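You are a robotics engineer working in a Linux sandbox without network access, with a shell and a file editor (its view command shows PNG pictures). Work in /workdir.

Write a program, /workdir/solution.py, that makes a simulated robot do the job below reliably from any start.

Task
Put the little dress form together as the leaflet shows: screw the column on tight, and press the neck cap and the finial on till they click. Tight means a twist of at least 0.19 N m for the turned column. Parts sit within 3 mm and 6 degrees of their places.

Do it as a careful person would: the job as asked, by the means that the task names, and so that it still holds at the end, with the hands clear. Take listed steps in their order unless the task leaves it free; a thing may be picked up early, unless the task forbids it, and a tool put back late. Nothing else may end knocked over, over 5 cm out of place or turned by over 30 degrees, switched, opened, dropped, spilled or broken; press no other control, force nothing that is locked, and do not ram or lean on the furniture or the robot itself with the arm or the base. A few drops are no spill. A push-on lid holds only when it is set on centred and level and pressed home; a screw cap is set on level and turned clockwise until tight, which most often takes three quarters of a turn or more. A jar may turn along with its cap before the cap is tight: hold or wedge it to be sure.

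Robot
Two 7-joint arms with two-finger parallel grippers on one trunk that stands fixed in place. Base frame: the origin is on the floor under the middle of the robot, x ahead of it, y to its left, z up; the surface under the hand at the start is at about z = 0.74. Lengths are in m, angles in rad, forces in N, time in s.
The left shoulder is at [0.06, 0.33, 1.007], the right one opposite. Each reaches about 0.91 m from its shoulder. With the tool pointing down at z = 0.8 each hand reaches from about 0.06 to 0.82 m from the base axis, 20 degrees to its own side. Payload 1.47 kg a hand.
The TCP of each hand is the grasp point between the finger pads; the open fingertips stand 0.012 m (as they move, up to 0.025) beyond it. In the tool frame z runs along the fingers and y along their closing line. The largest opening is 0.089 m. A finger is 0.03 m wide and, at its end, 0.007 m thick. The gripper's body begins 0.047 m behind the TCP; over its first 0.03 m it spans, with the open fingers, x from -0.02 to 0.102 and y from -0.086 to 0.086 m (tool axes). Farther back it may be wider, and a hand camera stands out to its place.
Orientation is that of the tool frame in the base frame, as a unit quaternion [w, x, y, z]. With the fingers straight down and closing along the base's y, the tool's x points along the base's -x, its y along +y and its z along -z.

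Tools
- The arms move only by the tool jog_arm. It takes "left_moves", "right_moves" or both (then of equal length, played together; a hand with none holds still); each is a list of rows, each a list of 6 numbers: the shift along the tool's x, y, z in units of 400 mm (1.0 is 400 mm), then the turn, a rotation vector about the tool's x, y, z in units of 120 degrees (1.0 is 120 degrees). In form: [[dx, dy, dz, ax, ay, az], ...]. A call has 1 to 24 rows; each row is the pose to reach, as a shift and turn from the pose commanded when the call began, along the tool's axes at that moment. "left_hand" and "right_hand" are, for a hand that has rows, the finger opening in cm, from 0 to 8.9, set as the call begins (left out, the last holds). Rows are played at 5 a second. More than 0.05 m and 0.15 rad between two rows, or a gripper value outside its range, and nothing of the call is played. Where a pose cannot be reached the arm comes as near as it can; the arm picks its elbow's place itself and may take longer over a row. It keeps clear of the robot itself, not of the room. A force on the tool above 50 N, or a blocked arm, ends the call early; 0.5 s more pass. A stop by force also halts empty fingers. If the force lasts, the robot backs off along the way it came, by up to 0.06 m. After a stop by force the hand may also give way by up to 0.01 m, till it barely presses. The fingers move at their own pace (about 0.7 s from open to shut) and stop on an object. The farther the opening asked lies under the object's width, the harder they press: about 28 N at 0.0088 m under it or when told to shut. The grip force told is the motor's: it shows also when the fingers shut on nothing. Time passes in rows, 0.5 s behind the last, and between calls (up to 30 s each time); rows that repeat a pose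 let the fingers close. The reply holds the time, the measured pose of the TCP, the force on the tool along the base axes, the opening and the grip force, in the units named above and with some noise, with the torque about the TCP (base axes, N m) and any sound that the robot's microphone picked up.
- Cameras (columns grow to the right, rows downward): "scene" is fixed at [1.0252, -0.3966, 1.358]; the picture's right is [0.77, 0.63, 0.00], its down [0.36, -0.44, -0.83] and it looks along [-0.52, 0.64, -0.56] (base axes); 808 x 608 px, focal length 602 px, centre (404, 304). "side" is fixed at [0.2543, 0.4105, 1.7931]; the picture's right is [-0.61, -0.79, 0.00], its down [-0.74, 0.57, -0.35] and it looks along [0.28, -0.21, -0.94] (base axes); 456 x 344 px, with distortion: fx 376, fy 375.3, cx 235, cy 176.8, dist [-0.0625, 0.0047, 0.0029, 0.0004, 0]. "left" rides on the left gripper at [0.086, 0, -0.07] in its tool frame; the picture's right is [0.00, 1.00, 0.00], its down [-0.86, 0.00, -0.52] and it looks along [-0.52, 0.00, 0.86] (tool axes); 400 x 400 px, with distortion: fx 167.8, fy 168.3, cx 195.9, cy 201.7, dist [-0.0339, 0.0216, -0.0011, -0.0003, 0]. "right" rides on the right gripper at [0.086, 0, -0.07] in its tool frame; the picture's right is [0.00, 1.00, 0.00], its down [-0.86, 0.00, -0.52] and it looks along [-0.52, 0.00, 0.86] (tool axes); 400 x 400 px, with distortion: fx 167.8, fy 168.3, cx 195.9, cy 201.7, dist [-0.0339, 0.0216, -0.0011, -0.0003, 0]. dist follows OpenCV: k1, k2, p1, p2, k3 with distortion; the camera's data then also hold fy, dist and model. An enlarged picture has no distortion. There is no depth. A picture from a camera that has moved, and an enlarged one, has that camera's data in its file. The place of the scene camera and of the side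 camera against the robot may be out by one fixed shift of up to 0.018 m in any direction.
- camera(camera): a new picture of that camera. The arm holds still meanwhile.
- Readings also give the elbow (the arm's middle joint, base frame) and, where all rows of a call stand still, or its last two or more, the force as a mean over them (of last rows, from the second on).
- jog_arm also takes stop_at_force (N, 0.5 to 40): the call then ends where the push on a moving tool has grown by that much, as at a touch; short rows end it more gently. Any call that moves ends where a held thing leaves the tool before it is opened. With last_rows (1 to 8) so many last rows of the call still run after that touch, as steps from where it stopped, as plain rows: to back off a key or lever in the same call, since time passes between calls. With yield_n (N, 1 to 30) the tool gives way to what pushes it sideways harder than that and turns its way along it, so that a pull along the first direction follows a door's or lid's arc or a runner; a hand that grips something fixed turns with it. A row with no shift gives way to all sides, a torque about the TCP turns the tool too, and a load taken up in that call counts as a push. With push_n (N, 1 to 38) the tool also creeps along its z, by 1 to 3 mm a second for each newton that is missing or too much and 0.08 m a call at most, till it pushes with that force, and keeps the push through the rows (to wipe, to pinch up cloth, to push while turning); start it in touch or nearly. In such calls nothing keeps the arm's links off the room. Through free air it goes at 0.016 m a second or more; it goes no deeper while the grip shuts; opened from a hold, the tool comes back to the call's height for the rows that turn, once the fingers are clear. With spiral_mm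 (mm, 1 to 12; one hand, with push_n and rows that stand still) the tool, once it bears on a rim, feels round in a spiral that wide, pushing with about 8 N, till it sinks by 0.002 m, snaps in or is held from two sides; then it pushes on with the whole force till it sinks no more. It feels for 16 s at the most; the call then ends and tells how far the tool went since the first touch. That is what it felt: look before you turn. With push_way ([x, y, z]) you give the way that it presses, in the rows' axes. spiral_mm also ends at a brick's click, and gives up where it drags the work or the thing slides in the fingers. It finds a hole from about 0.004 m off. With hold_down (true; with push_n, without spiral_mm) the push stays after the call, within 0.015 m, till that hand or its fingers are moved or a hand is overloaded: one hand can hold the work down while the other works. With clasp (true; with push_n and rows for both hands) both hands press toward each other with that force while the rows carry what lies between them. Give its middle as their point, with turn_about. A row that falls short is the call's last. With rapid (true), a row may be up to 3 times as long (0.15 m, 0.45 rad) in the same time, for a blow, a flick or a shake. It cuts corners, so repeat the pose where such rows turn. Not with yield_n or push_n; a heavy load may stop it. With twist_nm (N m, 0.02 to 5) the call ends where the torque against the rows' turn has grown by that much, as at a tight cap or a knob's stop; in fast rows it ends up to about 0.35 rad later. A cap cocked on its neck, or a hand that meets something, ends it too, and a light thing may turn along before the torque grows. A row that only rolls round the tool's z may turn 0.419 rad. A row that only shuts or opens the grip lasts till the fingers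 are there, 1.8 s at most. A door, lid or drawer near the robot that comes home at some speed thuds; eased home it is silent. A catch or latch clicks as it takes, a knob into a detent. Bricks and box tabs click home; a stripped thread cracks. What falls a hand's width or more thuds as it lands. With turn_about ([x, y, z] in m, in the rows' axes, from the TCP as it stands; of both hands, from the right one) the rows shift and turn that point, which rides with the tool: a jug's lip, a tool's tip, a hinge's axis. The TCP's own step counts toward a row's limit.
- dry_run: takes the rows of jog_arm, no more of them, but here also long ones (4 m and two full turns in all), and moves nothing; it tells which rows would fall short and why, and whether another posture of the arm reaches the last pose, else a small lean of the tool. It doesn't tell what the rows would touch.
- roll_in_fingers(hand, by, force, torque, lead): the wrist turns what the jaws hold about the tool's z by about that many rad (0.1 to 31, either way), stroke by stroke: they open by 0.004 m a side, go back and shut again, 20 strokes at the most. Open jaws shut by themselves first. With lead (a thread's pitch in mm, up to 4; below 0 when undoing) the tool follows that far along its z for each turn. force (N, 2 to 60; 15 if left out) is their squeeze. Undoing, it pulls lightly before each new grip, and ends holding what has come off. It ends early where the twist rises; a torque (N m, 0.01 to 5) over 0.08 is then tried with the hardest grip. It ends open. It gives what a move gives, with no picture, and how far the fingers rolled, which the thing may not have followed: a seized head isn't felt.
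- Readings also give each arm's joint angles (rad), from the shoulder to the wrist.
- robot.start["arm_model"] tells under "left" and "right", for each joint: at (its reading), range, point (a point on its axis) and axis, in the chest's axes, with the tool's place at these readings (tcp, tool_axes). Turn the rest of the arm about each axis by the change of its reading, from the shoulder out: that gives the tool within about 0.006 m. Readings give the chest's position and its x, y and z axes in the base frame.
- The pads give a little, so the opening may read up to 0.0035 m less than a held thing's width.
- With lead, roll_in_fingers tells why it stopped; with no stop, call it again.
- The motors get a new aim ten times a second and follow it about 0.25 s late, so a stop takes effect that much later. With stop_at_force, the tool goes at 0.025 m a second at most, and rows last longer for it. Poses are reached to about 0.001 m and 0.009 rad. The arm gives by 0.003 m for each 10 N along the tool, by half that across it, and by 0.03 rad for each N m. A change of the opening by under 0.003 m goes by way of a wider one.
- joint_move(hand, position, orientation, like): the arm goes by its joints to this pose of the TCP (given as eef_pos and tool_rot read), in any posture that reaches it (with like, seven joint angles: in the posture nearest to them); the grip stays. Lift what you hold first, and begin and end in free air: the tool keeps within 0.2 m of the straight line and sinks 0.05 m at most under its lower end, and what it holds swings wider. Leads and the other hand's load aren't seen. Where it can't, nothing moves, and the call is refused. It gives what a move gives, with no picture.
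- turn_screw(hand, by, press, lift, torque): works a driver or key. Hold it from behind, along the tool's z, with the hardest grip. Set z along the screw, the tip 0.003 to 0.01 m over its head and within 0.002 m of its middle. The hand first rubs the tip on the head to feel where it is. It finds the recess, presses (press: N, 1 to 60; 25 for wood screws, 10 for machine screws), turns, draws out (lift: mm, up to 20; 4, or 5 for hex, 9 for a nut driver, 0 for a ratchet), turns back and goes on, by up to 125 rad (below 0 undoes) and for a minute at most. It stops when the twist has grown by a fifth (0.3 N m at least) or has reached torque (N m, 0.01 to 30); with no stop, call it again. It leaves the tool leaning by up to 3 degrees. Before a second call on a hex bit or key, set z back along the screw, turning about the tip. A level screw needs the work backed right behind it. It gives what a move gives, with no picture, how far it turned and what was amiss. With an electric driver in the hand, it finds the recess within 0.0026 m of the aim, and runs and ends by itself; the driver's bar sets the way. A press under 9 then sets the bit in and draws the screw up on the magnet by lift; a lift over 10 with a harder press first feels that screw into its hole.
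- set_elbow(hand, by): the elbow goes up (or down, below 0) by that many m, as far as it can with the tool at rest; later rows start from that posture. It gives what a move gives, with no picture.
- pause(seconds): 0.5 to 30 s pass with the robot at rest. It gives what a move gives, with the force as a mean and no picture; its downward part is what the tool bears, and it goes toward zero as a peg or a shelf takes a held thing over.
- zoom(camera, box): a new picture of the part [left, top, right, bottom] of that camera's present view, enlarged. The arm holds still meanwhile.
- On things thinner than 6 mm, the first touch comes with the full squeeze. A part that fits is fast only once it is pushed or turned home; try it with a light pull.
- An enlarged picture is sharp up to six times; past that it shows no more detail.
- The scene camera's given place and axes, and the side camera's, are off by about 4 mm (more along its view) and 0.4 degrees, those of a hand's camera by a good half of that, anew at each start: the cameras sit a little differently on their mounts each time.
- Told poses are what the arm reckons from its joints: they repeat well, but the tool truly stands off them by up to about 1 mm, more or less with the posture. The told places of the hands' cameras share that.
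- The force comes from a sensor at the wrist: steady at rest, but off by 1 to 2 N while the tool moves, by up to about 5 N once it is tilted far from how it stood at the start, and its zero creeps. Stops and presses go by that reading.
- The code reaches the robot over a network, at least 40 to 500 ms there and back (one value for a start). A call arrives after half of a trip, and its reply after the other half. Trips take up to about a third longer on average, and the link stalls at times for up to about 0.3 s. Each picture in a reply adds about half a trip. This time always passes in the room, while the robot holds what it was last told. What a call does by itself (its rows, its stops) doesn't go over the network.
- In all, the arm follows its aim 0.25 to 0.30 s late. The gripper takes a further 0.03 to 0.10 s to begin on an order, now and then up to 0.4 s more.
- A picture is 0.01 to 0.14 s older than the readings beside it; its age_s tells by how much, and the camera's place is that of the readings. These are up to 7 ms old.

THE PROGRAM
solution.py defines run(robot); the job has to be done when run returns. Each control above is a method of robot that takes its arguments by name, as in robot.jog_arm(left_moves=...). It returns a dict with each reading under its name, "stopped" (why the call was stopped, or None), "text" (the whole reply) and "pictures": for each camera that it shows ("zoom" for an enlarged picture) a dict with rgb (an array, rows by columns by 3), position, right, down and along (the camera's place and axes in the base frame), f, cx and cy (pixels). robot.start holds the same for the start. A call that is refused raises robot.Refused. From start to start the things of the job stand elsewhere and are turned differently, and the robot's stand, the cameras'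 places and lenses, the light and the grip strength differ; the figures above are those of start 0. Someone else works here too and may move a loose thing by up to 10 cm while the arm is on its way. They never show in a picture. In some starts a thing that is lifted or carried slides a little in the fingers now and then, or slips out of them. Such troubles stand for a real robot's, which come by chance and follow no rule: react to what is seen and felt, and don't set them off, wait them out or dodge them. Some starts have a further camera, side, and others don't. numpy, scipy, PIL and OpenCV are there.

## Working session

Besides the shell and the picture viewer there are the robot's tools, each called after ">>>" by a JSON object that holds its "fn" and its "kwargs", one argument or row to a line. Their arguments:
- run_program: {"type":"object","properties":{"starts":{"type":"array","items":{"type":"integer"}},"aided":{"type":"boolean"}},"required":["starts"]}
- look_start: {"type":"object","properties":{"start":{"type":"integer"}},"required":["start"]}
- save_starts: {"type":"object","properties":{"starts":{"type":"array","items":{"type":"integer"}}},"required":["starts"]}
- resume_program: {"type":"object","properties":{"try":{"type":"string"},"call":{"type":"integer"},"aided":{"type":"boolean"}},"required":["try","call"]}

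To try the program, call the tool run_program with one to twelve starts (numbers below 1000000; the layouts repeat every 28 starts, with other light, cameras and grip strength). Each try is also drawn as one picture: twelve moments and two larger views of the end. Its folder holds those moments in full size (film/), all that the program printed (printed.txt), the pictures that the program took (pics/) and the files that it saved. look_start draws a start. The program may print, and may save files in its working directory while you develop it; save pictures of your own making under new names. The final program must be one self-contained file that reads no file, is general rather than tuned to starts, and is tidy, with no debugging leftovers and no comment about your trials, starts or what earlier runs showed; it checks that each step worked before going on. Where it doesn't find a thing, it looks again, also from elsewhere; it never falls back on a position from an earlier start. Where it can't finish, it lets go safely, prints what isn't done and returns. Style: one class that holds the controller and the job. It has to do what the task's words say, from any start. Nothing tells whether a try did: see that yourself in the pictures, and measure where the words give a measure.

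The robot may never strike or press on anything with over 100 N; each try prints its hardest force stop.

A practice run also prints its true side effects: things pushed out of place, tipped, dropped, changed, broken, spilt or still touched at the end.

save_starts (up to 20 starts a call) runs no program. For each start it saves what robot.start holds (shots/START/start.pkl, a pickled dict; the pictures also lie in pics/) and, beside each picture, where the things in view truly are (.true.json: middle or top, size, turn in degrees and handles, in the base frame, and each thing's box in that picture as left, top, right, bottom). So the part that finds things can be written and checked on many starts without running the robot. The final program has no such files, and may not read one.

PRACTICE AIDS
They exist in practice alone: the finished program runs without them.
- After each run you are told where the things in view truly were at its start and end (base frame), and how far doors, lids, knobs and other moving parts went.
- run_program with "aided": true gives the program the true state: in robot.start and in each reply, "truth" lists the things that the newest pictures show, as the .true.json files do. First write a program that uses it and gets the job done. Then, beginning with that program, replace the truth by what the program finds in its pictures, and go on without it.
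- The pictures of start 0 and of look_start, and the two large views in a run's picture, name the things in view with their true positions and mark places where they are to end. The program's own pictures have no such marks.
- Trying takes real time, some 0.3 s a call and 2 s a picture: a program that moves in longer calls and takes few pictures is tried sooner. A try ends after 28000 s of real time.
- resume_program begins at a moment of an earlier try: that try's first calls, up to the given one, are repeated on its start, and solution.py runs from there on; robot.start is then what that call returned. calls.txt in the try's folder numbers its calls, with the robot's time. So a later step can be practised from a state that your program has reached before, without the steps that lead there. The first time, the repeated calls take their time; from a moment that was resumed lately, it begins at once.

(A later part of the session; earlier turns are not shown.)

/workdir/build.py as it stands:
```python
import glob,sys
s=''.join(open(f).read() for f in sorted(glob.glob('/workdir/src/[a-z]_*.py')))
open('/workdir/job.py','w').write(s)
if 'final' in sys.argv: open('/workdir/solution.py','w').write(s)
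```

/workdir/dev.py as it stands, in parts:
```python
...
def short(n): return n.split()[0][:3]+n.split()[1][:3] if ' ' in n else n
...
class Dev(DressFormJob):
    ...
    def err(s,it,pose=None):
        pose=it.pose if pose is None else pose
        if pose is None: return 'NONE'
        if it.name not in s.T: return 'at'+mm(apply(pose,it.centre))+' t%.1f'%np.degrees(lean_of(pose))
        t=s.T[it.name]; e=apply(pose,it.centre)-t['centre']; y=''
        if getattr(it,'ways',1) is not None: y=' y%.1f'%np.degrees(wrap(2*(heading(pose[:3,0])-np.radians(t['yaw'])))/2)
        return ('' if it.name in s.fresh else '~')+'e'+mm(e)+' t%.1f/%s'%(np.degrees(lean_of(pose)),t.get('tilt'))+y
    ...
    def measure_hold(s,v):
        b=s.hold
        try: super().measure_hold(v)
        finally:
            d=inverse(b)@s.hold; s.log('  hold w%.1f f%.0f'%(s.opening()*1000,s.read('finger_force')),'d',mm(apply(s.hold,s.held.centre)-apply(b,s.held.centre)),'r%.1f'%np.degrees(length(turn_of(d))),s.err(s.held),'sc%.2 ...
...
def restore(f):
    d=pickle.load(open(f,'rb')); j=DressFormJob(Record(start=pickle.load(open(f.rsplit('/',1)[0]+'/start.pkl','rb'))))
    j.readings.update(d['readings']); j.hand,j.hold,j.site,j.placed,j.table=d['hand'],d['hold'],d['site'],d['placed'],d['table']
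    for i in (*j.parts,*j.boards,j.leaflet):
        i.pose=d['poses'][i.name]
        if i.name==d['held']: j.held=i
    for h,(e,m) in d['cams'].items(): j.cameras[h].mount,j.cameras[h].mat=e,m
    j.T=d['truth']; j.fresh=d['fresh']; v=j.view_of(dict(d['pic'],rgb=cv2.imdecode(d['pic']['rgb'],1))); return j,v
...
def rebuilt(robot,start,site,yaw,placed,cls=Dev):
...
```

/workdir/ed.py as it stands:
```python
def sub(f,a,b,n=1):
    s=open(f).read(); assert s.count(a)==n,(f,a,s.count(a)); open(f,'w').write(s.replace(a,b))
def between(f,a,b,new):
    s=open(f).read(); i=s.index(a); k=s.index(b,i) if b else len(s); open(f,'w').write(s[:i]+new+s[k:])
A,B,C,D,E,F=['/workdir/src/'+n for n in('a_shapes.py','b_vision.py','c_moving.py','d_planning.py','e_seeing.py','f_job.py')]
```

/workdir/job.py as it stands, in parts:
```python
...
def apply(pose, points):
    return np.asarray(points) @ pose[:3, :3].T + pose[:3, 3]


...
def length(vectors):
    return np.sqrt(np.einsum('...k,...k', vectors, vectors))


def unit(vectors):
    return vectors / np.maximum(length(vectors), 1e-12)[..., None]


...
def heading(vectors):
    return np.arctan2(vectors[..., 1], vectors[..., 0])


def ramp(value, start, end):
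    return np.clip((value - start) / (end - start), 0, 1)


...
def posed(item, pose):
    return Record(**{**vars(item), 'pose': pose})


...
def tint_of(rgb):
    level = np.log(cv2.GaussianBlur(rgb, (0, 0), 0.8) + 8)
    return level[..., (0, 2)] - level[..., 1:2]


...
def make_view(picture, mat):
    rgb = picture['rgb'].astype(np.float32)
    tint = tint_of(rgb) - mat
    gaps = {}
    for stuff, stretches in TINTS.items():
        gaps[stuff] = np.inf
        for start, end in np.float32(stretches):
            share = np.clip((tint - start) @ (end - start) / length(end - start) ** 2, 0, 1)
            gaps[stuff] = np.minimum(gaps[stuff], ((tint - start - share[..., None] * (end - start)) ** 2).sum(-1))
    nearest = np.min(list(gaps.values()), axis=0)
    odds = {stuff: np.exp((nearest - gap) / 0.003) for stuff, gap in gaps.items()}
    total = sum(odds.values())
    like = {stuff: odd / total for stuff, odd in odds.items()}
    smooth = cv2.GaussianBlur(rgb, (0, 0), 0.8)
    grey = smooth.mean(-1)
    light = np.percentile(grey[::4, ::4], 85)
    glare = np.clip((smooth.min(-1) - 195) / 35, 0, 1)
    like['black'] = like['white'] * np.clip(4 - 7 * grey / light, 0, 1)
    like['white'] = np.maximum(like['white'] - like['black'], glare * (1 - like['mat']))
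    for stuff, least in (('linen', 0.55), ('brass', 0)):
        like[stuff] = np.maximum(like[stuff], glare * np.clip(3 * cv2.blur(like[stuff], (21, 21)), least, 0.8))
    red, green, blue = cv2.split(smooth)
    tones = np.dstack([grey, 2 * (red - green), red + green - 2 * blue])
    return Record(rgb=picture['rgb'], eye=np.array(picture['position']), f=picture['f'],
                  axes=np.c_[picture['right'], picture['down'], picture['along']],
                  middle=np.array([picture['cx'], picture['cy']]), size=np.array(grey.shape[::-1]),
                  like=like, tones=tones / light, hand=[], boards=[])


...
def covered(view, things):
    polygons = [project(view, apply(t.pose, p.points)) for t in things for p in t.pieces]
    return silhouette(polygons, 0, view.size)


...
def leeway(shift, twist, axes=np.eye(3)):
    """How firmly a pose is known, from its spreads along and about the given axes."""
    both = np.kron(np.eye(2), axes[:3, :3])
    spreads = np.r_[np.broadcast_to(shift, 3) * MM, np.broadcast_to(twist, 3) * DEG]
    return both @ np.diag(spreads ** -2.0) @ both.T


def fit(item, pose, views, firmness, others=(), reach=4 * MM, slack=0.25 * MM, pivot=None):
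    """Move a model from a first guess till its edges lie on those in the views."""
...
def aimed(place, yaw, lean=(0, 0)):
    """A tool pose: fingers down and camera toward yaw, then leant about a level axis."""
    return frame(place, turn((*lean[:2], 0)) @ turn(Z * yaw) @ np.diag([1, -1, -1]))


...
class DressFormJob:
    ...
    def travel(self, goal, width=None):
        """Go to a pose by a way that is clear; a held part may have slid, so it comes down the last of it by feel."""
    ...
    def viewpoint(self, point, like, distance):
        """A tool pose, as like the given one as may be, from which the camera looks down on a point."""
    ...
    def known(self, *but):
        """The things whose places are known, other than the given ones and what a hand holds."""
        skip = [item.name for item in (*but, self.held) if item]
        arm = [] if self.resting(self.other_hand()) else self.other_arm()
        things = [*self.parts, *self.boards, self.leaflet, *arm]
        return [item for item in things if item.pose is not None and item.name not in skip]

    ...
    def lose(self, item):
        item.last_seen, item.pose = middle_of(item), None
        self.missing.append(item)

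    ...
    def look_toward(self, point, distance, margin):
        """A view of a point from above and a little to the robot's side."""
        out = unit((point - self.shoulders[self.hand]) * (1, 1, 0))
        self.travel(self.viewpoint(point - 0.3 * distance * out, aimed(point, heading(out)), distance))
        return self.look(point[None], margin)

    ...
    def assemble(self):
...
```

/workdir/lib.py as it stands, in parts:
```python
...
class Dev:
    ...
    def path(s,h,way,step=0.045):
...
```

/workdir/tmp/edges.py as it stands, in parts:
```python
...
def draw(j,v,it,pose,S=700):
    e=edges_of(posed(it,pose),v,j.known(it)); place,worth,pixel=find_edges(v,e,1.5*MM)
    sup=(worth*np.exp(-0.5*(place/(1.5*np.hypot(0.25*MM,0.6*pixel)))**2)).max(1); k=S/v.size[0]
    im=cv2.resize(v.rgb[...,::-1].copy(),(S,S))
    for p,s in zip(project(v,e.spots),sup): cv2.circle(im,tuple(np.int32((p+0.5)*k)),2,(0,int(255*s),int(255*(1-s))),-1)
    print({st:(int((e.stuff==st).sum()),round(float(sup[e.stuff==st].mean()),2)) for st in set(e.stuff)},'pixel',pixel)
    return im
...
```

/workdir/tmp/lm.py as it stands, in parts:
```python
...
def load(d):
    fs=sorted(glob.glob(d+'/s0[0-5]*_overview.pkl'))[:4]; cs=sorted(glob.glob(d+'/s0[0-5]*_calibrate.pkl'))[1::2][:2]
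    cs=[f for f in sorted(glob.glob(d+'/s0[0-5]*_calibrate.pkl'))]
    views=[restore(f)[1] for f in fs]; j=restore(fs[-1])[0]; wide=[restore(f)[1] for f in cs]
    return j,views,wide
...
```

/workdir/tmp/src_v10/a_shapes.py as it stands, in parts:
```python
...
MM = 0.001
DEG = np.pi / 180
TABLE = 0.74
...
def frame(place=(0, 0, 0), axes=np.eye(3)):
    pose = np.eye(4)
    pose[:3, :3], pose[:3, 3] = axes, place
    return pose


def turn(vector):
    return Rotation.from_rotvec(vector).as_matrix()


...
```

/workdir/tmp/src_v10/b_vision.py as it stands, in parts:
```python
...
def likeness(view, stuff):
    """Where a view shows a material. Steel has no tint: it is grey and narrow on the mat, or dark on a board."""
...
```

>>> {"fn": "run_program", "kwargs": {
  "starts": [132],
  "aided": true
}}

```text
start 132: the program ran to its end; ended at 240 s after 138 calls; force stops 0; side effects: none; picture: runs/038_start132/film.png
truly, at the start (base frame, m): studded foot middle [0.479, -0.215, 0.761], turned -86.0 degrees; cross foot middle [0.594, -0.053, 0.751], turned -79.0 degrees; brass rosette middle [0.689, 0.306, 0.744], turned -163.0 degrees; steel pole middle [0.672, 0.231, 0.794], turned -90.0 degrees; brass sleeve middle [0.528, 0.259, 0.759], turned 95.0 degrees; linen torso middle [0.595, -0.224, 0.823], turned -15.0 degrees; turned column middle [0.654, 0.116, 0.774], turned -107.0 degrees; neck cap middle [0.749, -0.268, 0.75], turned -131.0 degrees; brass finial middle [0.682, -0.289, 0.763], turned 173.0 degrees; torso board middle [0.628, -0.292, 0.75], turned -92.0 degrees; stand parts board middle [0.61, 0.165, 0.755], turned -90.0 degrees
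truly, at the end (base frame, m): studded foot middle [0.511, -0.101, 0.761], turned 46.0 degrees; cross foot middle [0.552, 0.404, 0.751], turned 0.0 degrees; brass rosette middle [0.689, 0.306, 0.744], turned -163.0 degrees; steel pole middle [0.672, 0.231, 0.794], turned -90.0 degrees; brass sleeve middle [0.528, 0.259, 0.759], turned 95.0 degrees; linen torso middle [0.595, -0.224, 0.823], turned -15.0 degrees; turned column middle [0.654, 0.116, 0.774], turned -107.0 degrees; neck cap middle [0.749, -0.268, 0.75], turned -131.0 degrees; brass finial middle [0.682, -0.289, 0.763], turned 173.0 degrees; stand parts board middle [0.61, 0.165, 0.755], turned -90.0 degrees; leaflet middle [0.919, 0.26, 0.873], turned -104.0 degrees
CRASH KeyboardInterrupt()
placed 1 setbacks ['the stand has shifted']
```

>>> {"fn": "save_starts", "kwargs": {
  "starts": [127]
}}

```text
shots/127: start.pkl, pics/000_scene.true.json, pics/000_right.true.json, pics/000_left.true.json, pics/000_side.true.json
```

```bash
cd /workdir && cp tmp/final_v10.py solution.py; d=$(ls -d runs/*_start132 | tail -1); grep -v "joints\|wrist" $d/log.txt | sed -n '1p;13,45p' | cut -c1-150; ls $d | grep "stand\|line" | tr '\n' ' '; cat tmp/edges.py
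```

```text
39 t57 table [ 0.412 -0.744  1.196  0.6  ] cam ['[87.1 -0.3 -74.0]', '[85.1 -1.5 -73.7]']
39 t57    leaflet ~e[2.6 -0.2 -0.1] t0.0/0 y-0.4
39 t57   holder studded foot right c4.4 tilt60 camz0.87 tip [-55.5 0.0 17.2] cpu8
39 t57 site [ 0.512 -0.1  ] 45 []
39 t57 plan stufoo left seat c1.2 tilt0 roll-35 tip [30.0 -0.0 6.0] cpu0
44 t89   recognise stufoo e[0.6 0.4 -0.2] t0.1/0 y-0.7 ['0.86/0', '0.78/0']
44 t89 plan stufoo left seat c1.2 tilt0 roll-36 tip [30.0 -0.0 6.0] cpu0
48 t95   confirm True e[0.6 0.4 -0.1] t0.2/0 y-0.8 sc0.86
56 t106   hold w17.9 f28 d [0.3 0.1 0.5] r0.3 e[0.4 -0.4 -0.6] t0.5/0 y-0.1 sc0.80
62 t120   hold w17.9 f28 d [0.3 -0.1 0.4] r0.4 e[0.7 0.0 -0.4] t0.6/0 y-0.8 sc0.85
69 t130   seated stufoo e[1.0 1.0 -0.3] t0.3/0 y-0.8 z [0.74, 0.781]
69 t130 plan crofoo left seat c1.5 tilt0 roll-46 tip [46.0 -0.0 4.5] cpu0
74 t140   recognise crofoo e[-0.6 -0.3 0.5] t0.0/0 y-0.3 ['0.87/0', '0.87/0', '0.89/180']
74 t140 plan crofoo left seat c1.4 tilt0 roll-47 tip [46.0 0.0 4.5] cpu0
77 t144   confirm True e[-0.6 -0.2 0.5] t0.0/0 y-0.3 sc0.93
86 t157   hold w17.9 f28 d [0.1 0.1 0.0] r0.3 e[-0.7 -0.5 0.2] t0.4/0 y-0.3 sc0.94
89 t160   foot False d [0.0 0.0 0.0] e[1.0 1.0 -0.3] t0.3/0 y-0.8 sc0.47
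96 t172   foot False d [0.0 0.0 0.0] e[2.0 4.7 -0.3] t0.3/0 y-0.8 sc0.13
103 t182   foot True d [-2.4 -3.3 -0.1] e[-0.4 1.4 -0.4] t0.3/0 y-2.0 sc0.39
107 t188   hold w17.9 f28 d [-0.1 0.1 0.2] r0.2 e[-0.6 0.3 -0.2] t0.3/0 y-0.1 sc0.86
107 t188   foot False d [0.0 0.0 0.0] e[-0.4 1.4 -0.4] t0.3/0 y-2.0 sc0.30
111 t195   foot True d [-1.0 1.3 0.1] e[-1.3 2.6 -0.3] t0.3/0 y-0.8 sc0.43
114 t199   hold w17.9 f28 d [-0.0 0.0 0.1] r0.1 e[-0.5 -0.2 0.2] t0.2/0 y0.0 sc0.86
114 t199   foot False d [0.0 0.0 0.0] e[-1.3 2.6 -0.3] t0.3/0 y-0.8 sc0.28
118 t206   foot True d [0.3 0.2 -0.1] e[-1.1 2.8 -0.3] t0.3/0 y-0.9 sc0.45
121 t210   hold w17.9 f28 d [-0.0 0.0 0.1] r0.0 e[0.3 0.5 -0.7] t0.4/1 y-0.6 sc0.85
121 t210   foot False d [0.0 0.0 0.0] e[-1.1 2.8 -0.3] t0.3/0 y-0.9 sc0.26
122 t212 Setback: the stand has shifted.
122 t212 SETBACK the stand has shifted ['advance', 'carry', 'put_on', 'line_up']
128 t222   hold w17.9 f28 d [0.0 0.0 -0.1] r0.1 e[-0.1 -0.4 -0.1] t0.2/1 y-0.1 sc0.95
138 t240 Traceback (most recent call last):
  File "/workdir/dev.py", line 100, in run
    try: d.assemble()
         ~~~~~~~~~~^^
s089_find_stand.pkl s092_find_stand.pkl s096_find_stand.pkl s099_find_stand.pkl s103_find_stand.pkl s107_line_up.pkl s111_find_stand.pkl s114_line_up.pkl s118_find_stand.pkl s121_line_up.pkl import sys; sys.path.insert(0,'/workdir')
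from dev import *
def draw(j,v,it,pose,S=700):
    e=edges_of(posed(it,pose),v,j.known(it)); place,worth,pixel=find_edges(v,e,1.5*MM)
    sup=(worth*np.exp(-0.5*(place/(1.5*np.hypot(0.25*MM,0.6*pixel)))**2)).max(1); k=S/v.size[0]
    im=cv2.resize(v.rgb[...,::-1].copy(),(S,S))
    for p,s in zip(project(v,e.spots),sup): cv2.circle(im,tuple(np.int32((p+0.5)*k)),2,(0,int(255*s),int(255*(1-s))),-1)
    print({st:(int((e.stuff==st).sum()),round(float(sup[e.stuff==st].mean()),2)) for st in set(e.stuff)},'pixel',pixel)
    return im
if __name__=='__main__':
    j,v=restore(sys.argv[1]); it=j.parts[int(sys.argv[2])]
    r=fit(it,it.pose,[v],leeway((3,3,0.4),(0.05,0.05,3)),j.known(),5*MM); print(r.score,r.merit,r.seen,j.err(it,r.pose),j.err(it))
    cv2.imwrite('tmp/edges.png',np.hstack([draw(j,v,it,r.pose),cv2.resize(np.uint8(np.dstack([v.like['wood']]*3)*255),(700,700))]))
```

```bash
cd /workdir && export OMP_NUM_THREADS=1 OPENBLAS_NUM_THREADS=1 && cat > tmp/e132.py <<'EOF'
import sys; sys.path.insert(0,'/workdir'); sys.path.insert(0,'/workdir/tmp')
from edges import *
ims=[]
for f in ('s089_find_stand','s107_line_up'):
    j,v=restore(f'runs/038_start132/{f}.pkl'); it=j.parts[0]
    t=j.T[it.name]; pose=frame((*t['centre'][:2],TABLE),turn(Z*t['yaw']*DEG))
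    r=fit(it,pose,[v],leeway((3,3,0.4),(0.05,0.05,3)),j.known(),2*MM); print(r.score,r.merit,r.seen,j.err(it,r.pose))
    ims.append(np.hstack([draw(j,v,it,r.pose,600),cv2.resize(np.uint8(np.dstack([v.like['wood'],v.like['mat'],v.like['black']])*255),(600,600))]))
cv2.imwrite('tmp/edges.png',np.vstack(ims))
EOF
python tmp/e132.py; sed -n 122,146p src/a_shapes.py
```

```text
0.5578527766660741 0.64940876672959 0.7887931034482759 e[0.3 0.5 -0.2] t0.0/0 y-0.8
{np.str_('steel'): (17, 0.9), np.str_('rim'): (26, 0.59), np.str_('wood'): (138, 0.51)} pixel 0.00043193153272903985
0.5497971522239808 0.5497971522239808 0.6495726495726496 e[0.5 0.7 -0.3] t0.0/0 y-0.7
{np.str_('wood'): (152, 0.55)} pixel 0.000604288337132387
def creases(xs, z):
    """Lines across a foot, at the edges of its notch."""
    return [Record(points=np.linspace((x, -8, z), (x, 8, z), 21) * MM, along=np.tile(Y, (21, 1)),
                   sunk=0.5 * MM, kind='rim') for x in xs]


def hole(bore, mouth, face, inward):
    depth = mouth - bore
    return [rim(mouth, face), rim(bore, face + inward * depth, sunk=1.5 * depth)]


def slab(*outline):
    """A piece of a foot: its side outline, 18 mm wide, with eased edges."""
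    outline = np.array(outline, float)
    eased = outline + 0.5 * np.sign(outline.mean(0) - outline) * [0, 1]
    return piece('wood', [(x, side * y, z) for points, y in ((outline, 8.5), (eased, 9))
                          for x, z in points for side in (-1, 1)])


def foot(bridge):
    arm = [(9.4, 3), (9.4, 23), (30, 23), (56, 17.7), (70, 13.3), (75, 8.3), (75, 3)]
    toe = [(55, 4), (59, 0), (75, 0), (75, 4)]
    return [slab(*np.multiply(outline, (side, 1))) for side in (-1, 1) for outline in (arm, toe)] + \
           [slab(*product((-11, 11), bridge))]
```

View /workdir/tmp/edges.png

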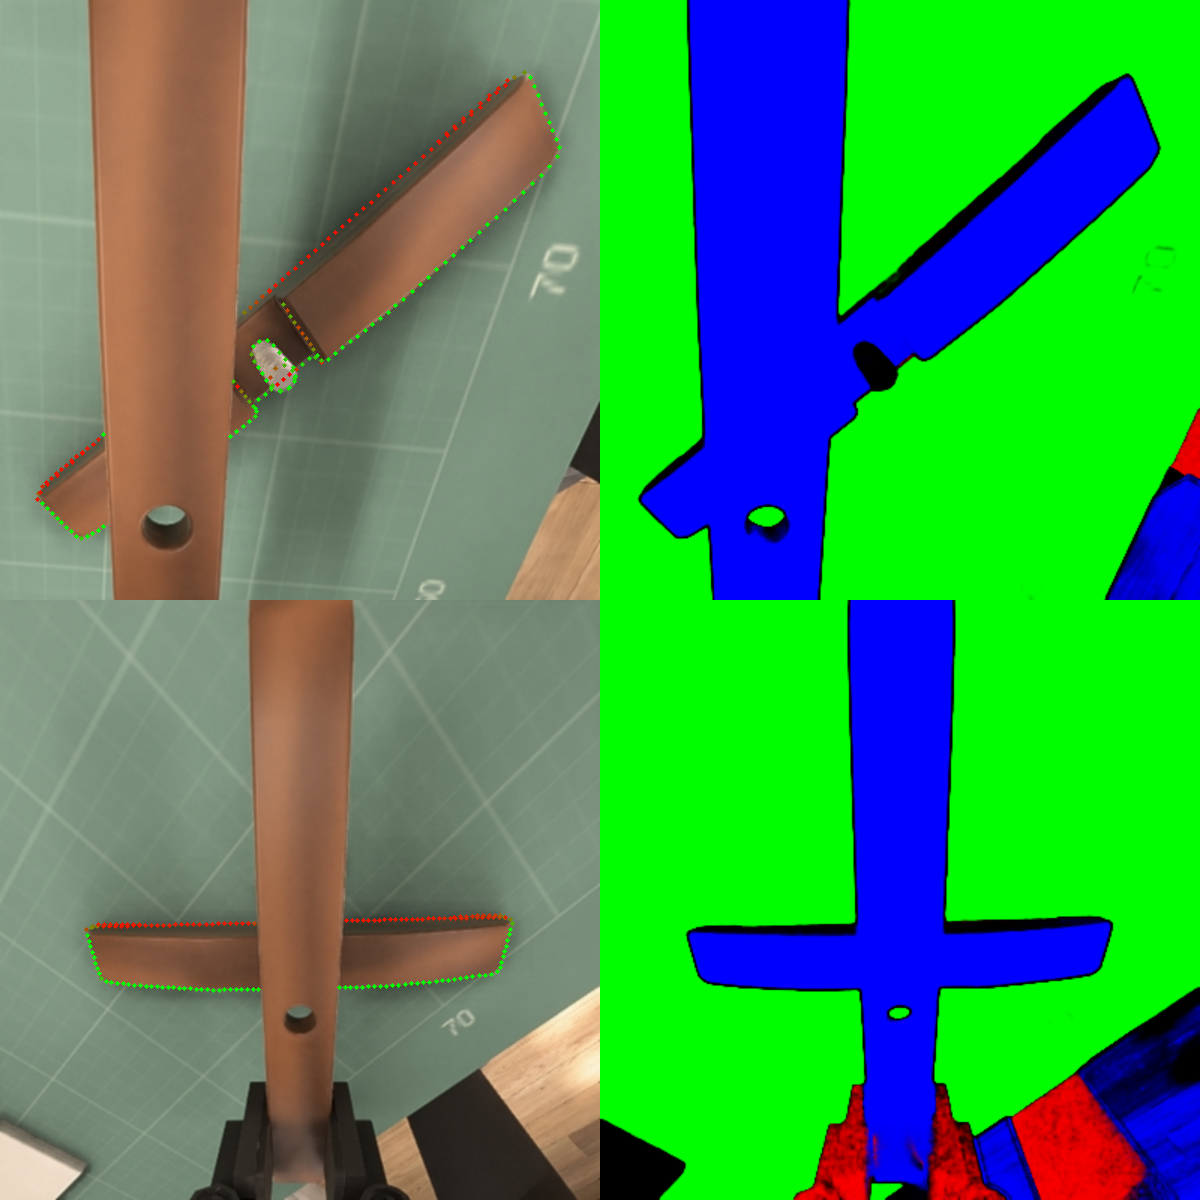

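```bash
cd /workdir && export OMP_NUM_THREADS=1 OPENBLAS_NUM_THREADS=1 && cat > tmp/t132.py <<'EOF'
import sys,glob; sys.path.insert(0,'/workdir')
from dev import *
# tint and brightness inside the true outline of the studded foot where it is not classed as wood; and of linen
def stats(j,v,it,pose,stuff):
    m=covered(v,[posed(it,pose)])*(1-cv2.dilate(covered(v,[*v.hand,*[o for o in j.known(it) if o.name not in('leaflet',) and 'board' not in o.name]]),np.ones((5,5))))
    m=cv2.erode(m.astype(np.uint8),np.ones((5,5)))>0
    return m
for f in ['runs/038_start132/s089_find_stand.pkl','runs/038_start132/s107_line_up.pkl']+[sorted(glob.glob(d+'/s*_line_up.pkl'))[0] for d in sorted(glob.glob('runs/02[4-9]_start*')) if glob.glob(d+'/s*_line_up.pkl')]:
    j,v=restore(f); it=j.parts[0]
    if j.placed!=1: continue
    t=j.T[it.name]; pose=frame((*t['centre'][:2],TABLE),turn(Z*t['yaw']*DEG))
    m=stats(j,v,it,pose,'wood'); bad=m&(v.like['wood']<0.5)
    if bad.sum()<50: print(f[5:],'ok'); continue
    tint=tint_of(v.rgb.astype(np.float32))-j.cameras[j.hand].mat
    print(f[5:],'bad %.2f'%(bad.sum()/m.sum()),'r',np.percentile(tint[bad][:,0],(10,50,90)).round(2),'b',np.percentile(tint[bad][:,1],(10,50,90)).round(2),'grey',np.percentile(v.tones[bad][:,0],(10,50,90)).round(2),{k:round(float(l[bad].mean()),2) for k,l in v.like.items() if l[bad].mean()>0.1})
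for f in [sorted(glob.glob(d+'/s*_check_seated.pkl'))[-1] for d in sorted(glob.glob('runs/02[59]_start*')) if glob.glob(d+'/s*_check_seated.pkl')]:
    j,v=restore(f); m=v.like['linen']>0.7
    if m.sum()>3000: print('linen',f[5:],np.percentile(v.tones[m][:,0],(1,5,20,50)).round(2))
EOF
python tmp/t132.py 2>&1 | cut -c1-200
```

```text
038_start132/s089_find_stand.pkl bad 0.17 r [0.16 0.24 0.31] b [-0.09 -0.06  0.03] grey [0.41 0.49 1.01] {'white': 0.16, 'linen': 0.75}
038_start132/s107_line_up.pkl bad 0.15 r [0.2  0.26 0.33] b [-0.11 -0.09 -0.06] grey [0.37 0.45 0.5 ] {'linen': 0.89}
024_start1/s124_line_up.pkl bad 0.09 r [0.29 0.32 0.35] b [-0.12 -0.1  -0.08] grey [0.25 0.28 0.3 ] {'linen': 0.73, 'wood': 0.26}
024_start10/s099_line_up.pkl bad 0.04 r [0.09 0.22 0.32] b [-0.12 -0.06  0.  ] grey [0.29 0.46 0.76] {'mat': 0.18, 'linen': 0.68, 'wood': 0.12}
024_start12/s106_line_up.pkl bad 0.02 r [0.24 0.27 0.35] b [-0.07 -0.06 -0.03] grey [0.57 0.64 0.68] {'linen': 0.82, 'wood': 0.14}
024_start34/s138_line_up.pkl bad 0.13 r [0.25 0.33 0.36] b [-0.12 -0.11 -0.07] grey [0.32 0.38 0.42] {'linen': 0.75, 'wood': 0.25}
024_start4/s091_line_up.pkl bad 0.12 r [0.16 0.29 0.35] b [-0.12 -0.09 -0.03] grey [0.36 0.42 0.52] {'linen': 0.77, 'wood': 0.16}
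024_start8/s090_line_up.pkl bad 0.07 r [0.29 0.33 0.36] b [-0.13 -0.11 -0.1 ] grey [0.31 0.35 0.46] {'linen': 0.69, 'wood': 0.31}
025_start13/s154_line_up.pkl bad 0.10 r [0.28 0.34 0.38] b [-0.12 -0.1  -0.06] grey [0.33 0.39 0.44] {'linen': 0.74, 'wood': 0.25}
025_start38/s095_line_up.pkl bad 0.08 r [0.07 0.15 0.29] b [-0.1  -0.03  0.  ] grey [0.3  0.42 0.6 ] {'mat': 0.42, 'linen': 0.53}
025_start5/s126_line_up.pkl bad 0.13 r [0.24 0.27 0.32] b [-0.12 -0.1  -0.08] grey [0.31 0.36 0.39] {'linen': 0.87, 'wood': 0.13}
025_start6/s129_line_up.pkl bad 0.09 r [0.16 0.29 0.37] b [-0.12 -0.1  -0.03] grey [0.3  0.34 0.4 ] {'linen': 0.75, 'wood': 0.18}
025_start7/s141_line_up.pkl bad 0.15 r [0.2  0.26 0.33] b [-0.1  -0.08 -0.05] grey [0.41 0.49 0.54] {'linen': 0.92}
025_start9/s093_line_up.pkl bad 0.16 r [0.26 0.3  0.34] b [-0.13 -0.12 -0.09] grey [0.29 0.36 0.39] {'linen': 0.73, 'wood': 0.27}
026_start0/s091_line_up.pkl bad 0.13 r [0.17 0.31 0.35] b [-0.13 -0.11 -0.05] grey [0.33 0.36 0.44] {'linen': 0.73, 'wood': 0.23}
026_start38/s096_line_up.pkl bad 0.04 r [0.17 0.25 0.34] b [-0.12 -0.07 -0.03] grey [0.28 0.38 0.58] {'linen': 0.81}
026_start5/s129_line_up.pkl bad 0.14 r [0.24 0.27 0.33] b [-0.12 -0.1  -0.08] grey [0.3  0.35 0.39] {'linen': 0.87, 'wood': 0.12}
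026_start9/s092_line_up.pkl bad 0.15 r [0.26 0.3  0.33] b [-0.13 -0.11 -0.09] grey [0.29 0.37 0.39] {'linen': 0.74, 'wood': 0.26}
029_start14/s110_line_up.pkl bad 0.13 r [0.2  0.32 0.35] b [-0.13 -0.1  -0.05] grey [0.34 0.39 0.43] {'linen': 0.75, 'wood': 0.23}
029_start17/s072_line_up.pkl bad 0.11 r [0.24 0.33 0.35] b [-0.13 -0.11 -0.08] grey [0.28 0.34 0.4 ] {'linen': 0.71, 'wood': 0.29}
029_start18/s103_line_up.pkl bad 0.14 r [0.27 0.31 0.35] b [-0.12 -0.1  -0.09] grey [0.32 0.37 0.41] {'linen': 0.79, 'wood': 0.21}
029_start19/s101_line_up.pkl bad 0.03 r [0.34 0.36 0.38] b [-0.13 -0.12 -0.11] grey [0.26 0.29 0.32] {'linen': 0.58, 'wood': 0.42}
linen 025_start13/s444_check_seated.pkl [0.23 0.35 0.92 0.96]
linen 025_start38/s387_check_seated.pkl [0.34 0.73 0.91 0.99]
linen 025_start5/s404_check_seated.pkl [0.33 0.69 0.79 0.91]
linen 025_start6/s446_check_seated.pkl [0.3  0.72 0.83 0.88]
linen 025_start7/s432_check_seated.pkl [0.36 0.78 0.92 1.  ]
linen 029_start14/s365_check_seated.pkl [0.25 0.44 0.93 1.01]
linen 029_start17/s343_check_seated.pkl [0.36 0.73 0.92 1.13]
linen 029_start18/s356_check_seated.pkl [0.44 0.82 0.92 1.06]
linen 029_start19/s368_check_seated.pkl [0.2  0.46 0.63 0.8 ]
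```

```bash
cd /workdir && export OMP_NUM_THREADS=1 OPENBLAS_NUM_THREADS=1 && cat > tmp/cmp1.py <<'EOF'
import sys,glob,collections; sys.path.insert(0,'/workdir')
from dev import *
R=collections.defaultdict(list)
for d in sorted(glob.glob('runs/02[569]_start*'))+['runs/038_start132']:
    for f in sorted(glob.glob(d+'/s*_find_stand.pkl')+glob.glob(d+'/s*_line_up.pkl')):
        D=pickle.load(open(f,'rb')); 
        if D['placed'] not in (1,2,3,7) or (D['placed']>1 and 'line' not in f): continue
        j,v=restore(f)
        if j.placed==1:
            it=j.parts[0]
            if it.name not in j.fresh: continue
            t=j.T[it.name]
            for off in ((0,0),(1.5,1.5),(-1.5,-1.5)):
                pose=frame((*(np.array(t['centre'][:2])+np.array(off)*MM),TABLE),turn(Z*t['yaw']*DEG))
                r=fit(it,pose,[v],leeway((3,3,0.4),(0.05,0.05,3)),j.known(),5*MM if 'stand' in f else 2*MM)
                R['foot '+f[-9:-4]].append((r.merit,length((apply(r.pose,it.centre)-t['centre'])[:2])*1000))
        elif j.held:
            it=j.held
            try: j.measure_hold(v)
            except Setback: continue
            R['hold '+short(it.name)].append((fit(it,it.pose,[v],leeway(0.05,0.05),j.known(it),0.5*MM).score,length((apply(it.pose,it.centre)-j.T[it.name]['centre'])[:2])*1000))
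for k,v in R.items():
    v=np.array(v); print(k,len(v),'score',np.percentile(v[:,0],(0,10,50)).round(2),'xy',np.percentile(v[:,1],(50,90,100)).round(1))
EOF
echo before; timeout 270 python tmp/cmp1.py
cat > tmp/e53.py <<'EOF'
import sys; sys.path.insert(0,'/workdir')
from ed import *
sub(B,"""    like['black'] = like['white']""","""    like['wood'] += like['linen'] * ramp(grey / light, 0.68, 0.55)   # in shade, wood takes on the mat's green
    like['black'] = like['white']""")
sub(E,'''        """A view of a point from above and a little to the robot's side."""
        out = unit((point - self.shoulders[self.hand]) * (1, 1, 0))
        self.travel(self.viewpoint(point - 0.3 * distance * out, aimed(point, heading(out)), distance))
''','''        """A view all round a point, from above and a little to the robot's side."""
        out = unit((point - self.shoulders[self.hand]) * (1, 1, 0))
        like = aimed(point, heading(out)) @ frame(axes=turn(Y * 0.4))
        self.travel(self.viewpoint(point - 0.3 * distance * out, like, distance))
''')
EOF
python tmp/e53.py && python build.py && echo after && timeout 270 python tmp/cmp1.py
```

```text
before
foot stand 81 score [0.32 0.46 0.7 ] xy [1.2 3.  3.4]
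foot ne_up 57 score [0.45 0.55 0.66] xy [0.8 2.  2.4]
hold braros 14 score [0.72 0.75 0.85] xy [0.6 1.1 1.2]
hold turcol 13 score [0.56 0.58 0.66] xy [0.8 1.5 1.7]
hold neccap 10 score [0.51 0.54 0.64] xy [1.1 1.3 1.3]
after
foot stand 81 score [0.71 0.84 0.95] xy [0.7 2.1 2.3]
foot ne_up 57 score [0.78 0.89 0.91] xy [0.8 2.  2.3]
hold braros 14 score [0.72 0.75 0.85] xy [0.6 1.1 1.2]
hold turcol 13 score [0.61 0.62 0.7 ] xy [0.8 1.4 1.7]
hold neccap 10 score [0.5  0.58 0.64] xy [1.1 1.3 1.3]
```

```bash
cd /workdir && cat > solution.py <<'EOF'
import sys; sys.path.insert(0,'/workdir')
from dev import *
class Short(Dev):
    def advance(s):
        if s.placed>=5 or len(s.notes)>=2: raise KeyboardInterrupt
        super().advance()
def run(robot):
    j=rebuilt(robot,127,(0.641,0.099),45,4,Short); j.tight=True
    j.parts[4].pose=frame((0.60,0.2,0.8)); j.lose(j.parts[4])
    try: j.assemble()
    except KeyboardInterrupt: pass
    print(j.placed,j.notes,j.T['steel pole'])
EOF
```

```text
(no output)
```

>>> {"fn": "resume_program", "kwargs": {
  "try": "037_start127",
  "call": 322,
  "aided": true
}}

```text
start 127: the program ran to its end; ended at 771 s after 90 calls; force stops 0; side effects: none; picture: runs/040_start127/film.png
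truly, at the start (base frame, m): studded foot middle [0.626, 0.073, 0.761], turned 1.0 degrees; cross foot middle [0.666, 0.424, 0.756], turned -108.0 degrees; brass rosette middle [0.596, -0.063, 0.744], turned 129.0 degrees; steel pole middle [0.672, 0.331, 0.794], turned -90.0 degrees; brass sleeve middle [0.685, 0.281, 0.759], turned 102.0 degrees; linen torso middle [0.481, -0.152, 0.815], turned 54.0 degrees; turned column middle [0.558, 0.442, 0.766], turned -35.0 degrees; neck cap middle [0.533, 0.019, 0.75], turned -34.0 degrees; brass finial middle [0.748, -0.014, 0.755], turned 29.0 degrees; stand parts board middle [0.61, 0.265, 0.755], turned -90.0 degrees; torso board middle [0.62, -0.205, 0.75], turned -90.0 degrees
truly, at the end (base frame, m): studded foot middle [0.641, 0.099, 0.761], turned 45.0 degrees; cross foot middle [0.641, 0.099, 0.751], turned 135.0 degrees; brass rosette middle [0.641, 0.1, 0.767], turned 149.0 degrees; steel pole middle [0.571, 0.156, 0.75], turned -77.0 degrees; brass sleeve middle [0.685, 0.281, 0.759], turned 102.0 degrees; linen torso middle [0.532, 0.465, 0.815], turned 120.0 degrees; turned column middle [0.641, 0.099, 0.798], turned -80.0 degrees; neck cap middle [0.533, 0.019, 0.75], turned -34.0 degrees; brass finial middle [0.748, -0.014, 0.755], turned 29.0 degrees
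4 ['the steel pole is not where it was seen', 'there is no way to take the steel pole'] {'name': 'steel pole', 'centre': [0.571, 0.156, 0.75], 'size': [0.01, 0.01, 0.092], 'yaw': -77.0, 'tilt': 96, 'foot_top_z': [0.738, 0.762]}
```

```bash
cd /workdir && cp tmp/final_v10.py solution.py; d=$(ls -d runs/*_start127 | tail -1); cut -c1-150 $d/log.txt | grep -v "joints\|wrist"; ls $d | grep pkl | tr '\n' ' '
```

```text
36 t656 search steel pole
40 t673   found e[-17.5 -6.5 -5.0] t90.0/96
40 t673 plan stepol right seat c6.5 tilt60 roll-26 tip [-9.2 0.0 71.9] cpu2
44 t682   recognise stepol e[-17.5 -6.5 -5.0] t90.0/96 []
44 t682 Setback: the steel pole is not where it was seen.
44 t682 SETBACK the steel pole is not where it was seen ['advance', 'carry', 'approach', 'give_up_place']
48 t689 search steel pole
86 t735   found e[4.4 1.1 -5.0] t90.0/96
86 t735 plan stepol NONE
86 t735 plan stepol NONE
86 t735 plan stepol NONE
86 t735 plan stepol NONE
86 t735 plan stepol NONE
86 t735 Setback: there is no way to take the steel pole.
86 t735 SETBACK there is no way to take the steel pole ['advance', 'carry', 'approach', 'plan_or_clear']
s004_calibrate.pkl s010_overview.pkl s017_overview.pkl s023_calibrate.pkl s029_overview.pkl s036_overview.pkl s040_look_toward.pkl s044_approach.pkl s051_look_toward.pkl s054_look_toward.pkl s060_overview.pkl s067_overview.pkl s079_overview.pkl s086_overview.pkl start.pkl 
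```

```bash
cd /workdir && export OMP_NUM_THREADS=1 OPENBLAS_NUM_THREADS=1 && cmp solution.py tmp/final_v10.py && cat > tmp/p127.py <<'EOF'
import sys; sys.path.insert(0,'/workdir')
from dev import *
ims=[]
for f in ('s040_look_toward','s044_approach','s051_look_toward'):
    j,v=restore(f'runs/040_start127/{f}.pkl'); S=400
    ims.append(np.vstack([cv2.resize(v.rgb[...,::-1],(S,S)),cv2.resize(np.uint8(np.dstack([likeness(v,'steel'),covered(v,v.boards)*0.4,likeness(v,'steel')])*255),(S,S))]))
cv2.imwrite('tmp/a.png',np.hstack(ims))
EOF
python tmp/p127.py; sed -n '/^def blobs/,/^def mat_map/p' src/b_vision.py; sed -n '/^def make_board(/,/^def make_leaflet/p' src/a_shapes.py; grep -l "search steel" runs/*/log.txt | tr '\n' ' '
```

```text
def blobs(view, stuff, others, table):
    """Patches of one material on the table that the known things do not explain: middle and area of each."""
    known = cv2.dilate(covered(view, [*others, *view.hand]), np.ones((7, 7)))
    spots = on_level(view, np.dstack(np.meshgrid(*map(np.arange, view.size))), TABLE)[..., :2]
    within = ((spots > table[0]) & (spots < table[1])).all(-1)
    mask = np.uint8((cv2.blur(likeness(view, stuff), (3, 3)) > 0.45) & (known == 0) & within)
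    _, _, facts, middles = cv2.connectedComponentsWithStats(cv2.morphologyEx(mask, cv2.MORPH_CLOSE, np.ones((5, 5))))
    return [(middle, fact[cv2.CC_STAT_AREA]) for middle, fact in zip(middles[1:], facts[1:])]


# The table's top as a grid of cells, for a map of where the mat shows.
CELL = 4 * MM
CELLS = np.dstack([*np.mgrid[0.2:1.2:CELL, -0.9:0.9:CELL], np.full((250, 450), TABLE)])


def mat_map(views):
def make_board(name, wide, deep, tubes):
    """A board with tubes on it: place, radius, bore and height of each."""
    posts = [lathe('white', (radius, 8), (radius, top), at=at) for at, radius, _, top in tubes]
    board = thing(name, [block('white', (-wide, wide), (-deep, deep), (0, 8))] + posts,
                  [rim(bore, top, at=at) for at, _, bore, top in tubes if bore])
    return skinned(board, posts)


def make_boards():
    return [make_board('stand parts board', 100, 100, [(HOLDER[:2, 3] / MM, 11, 5.5, 30), ((-4, 56), 2.5, 0, 22)]),
            make_board('torso board', 90, 70, [((52, 30), 11, 5.4, 20), ((52, -36), 8, 3.4, 20)])]


def make_leaflet():
runs/024_start12/log.txt runs/025_start38/log.txt runs/025_start6/log.txt runs/025_start7/log.txt runs/026_start0/log.txt runs/026_start38/log.txt runs/040_start127/log.txt 
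```

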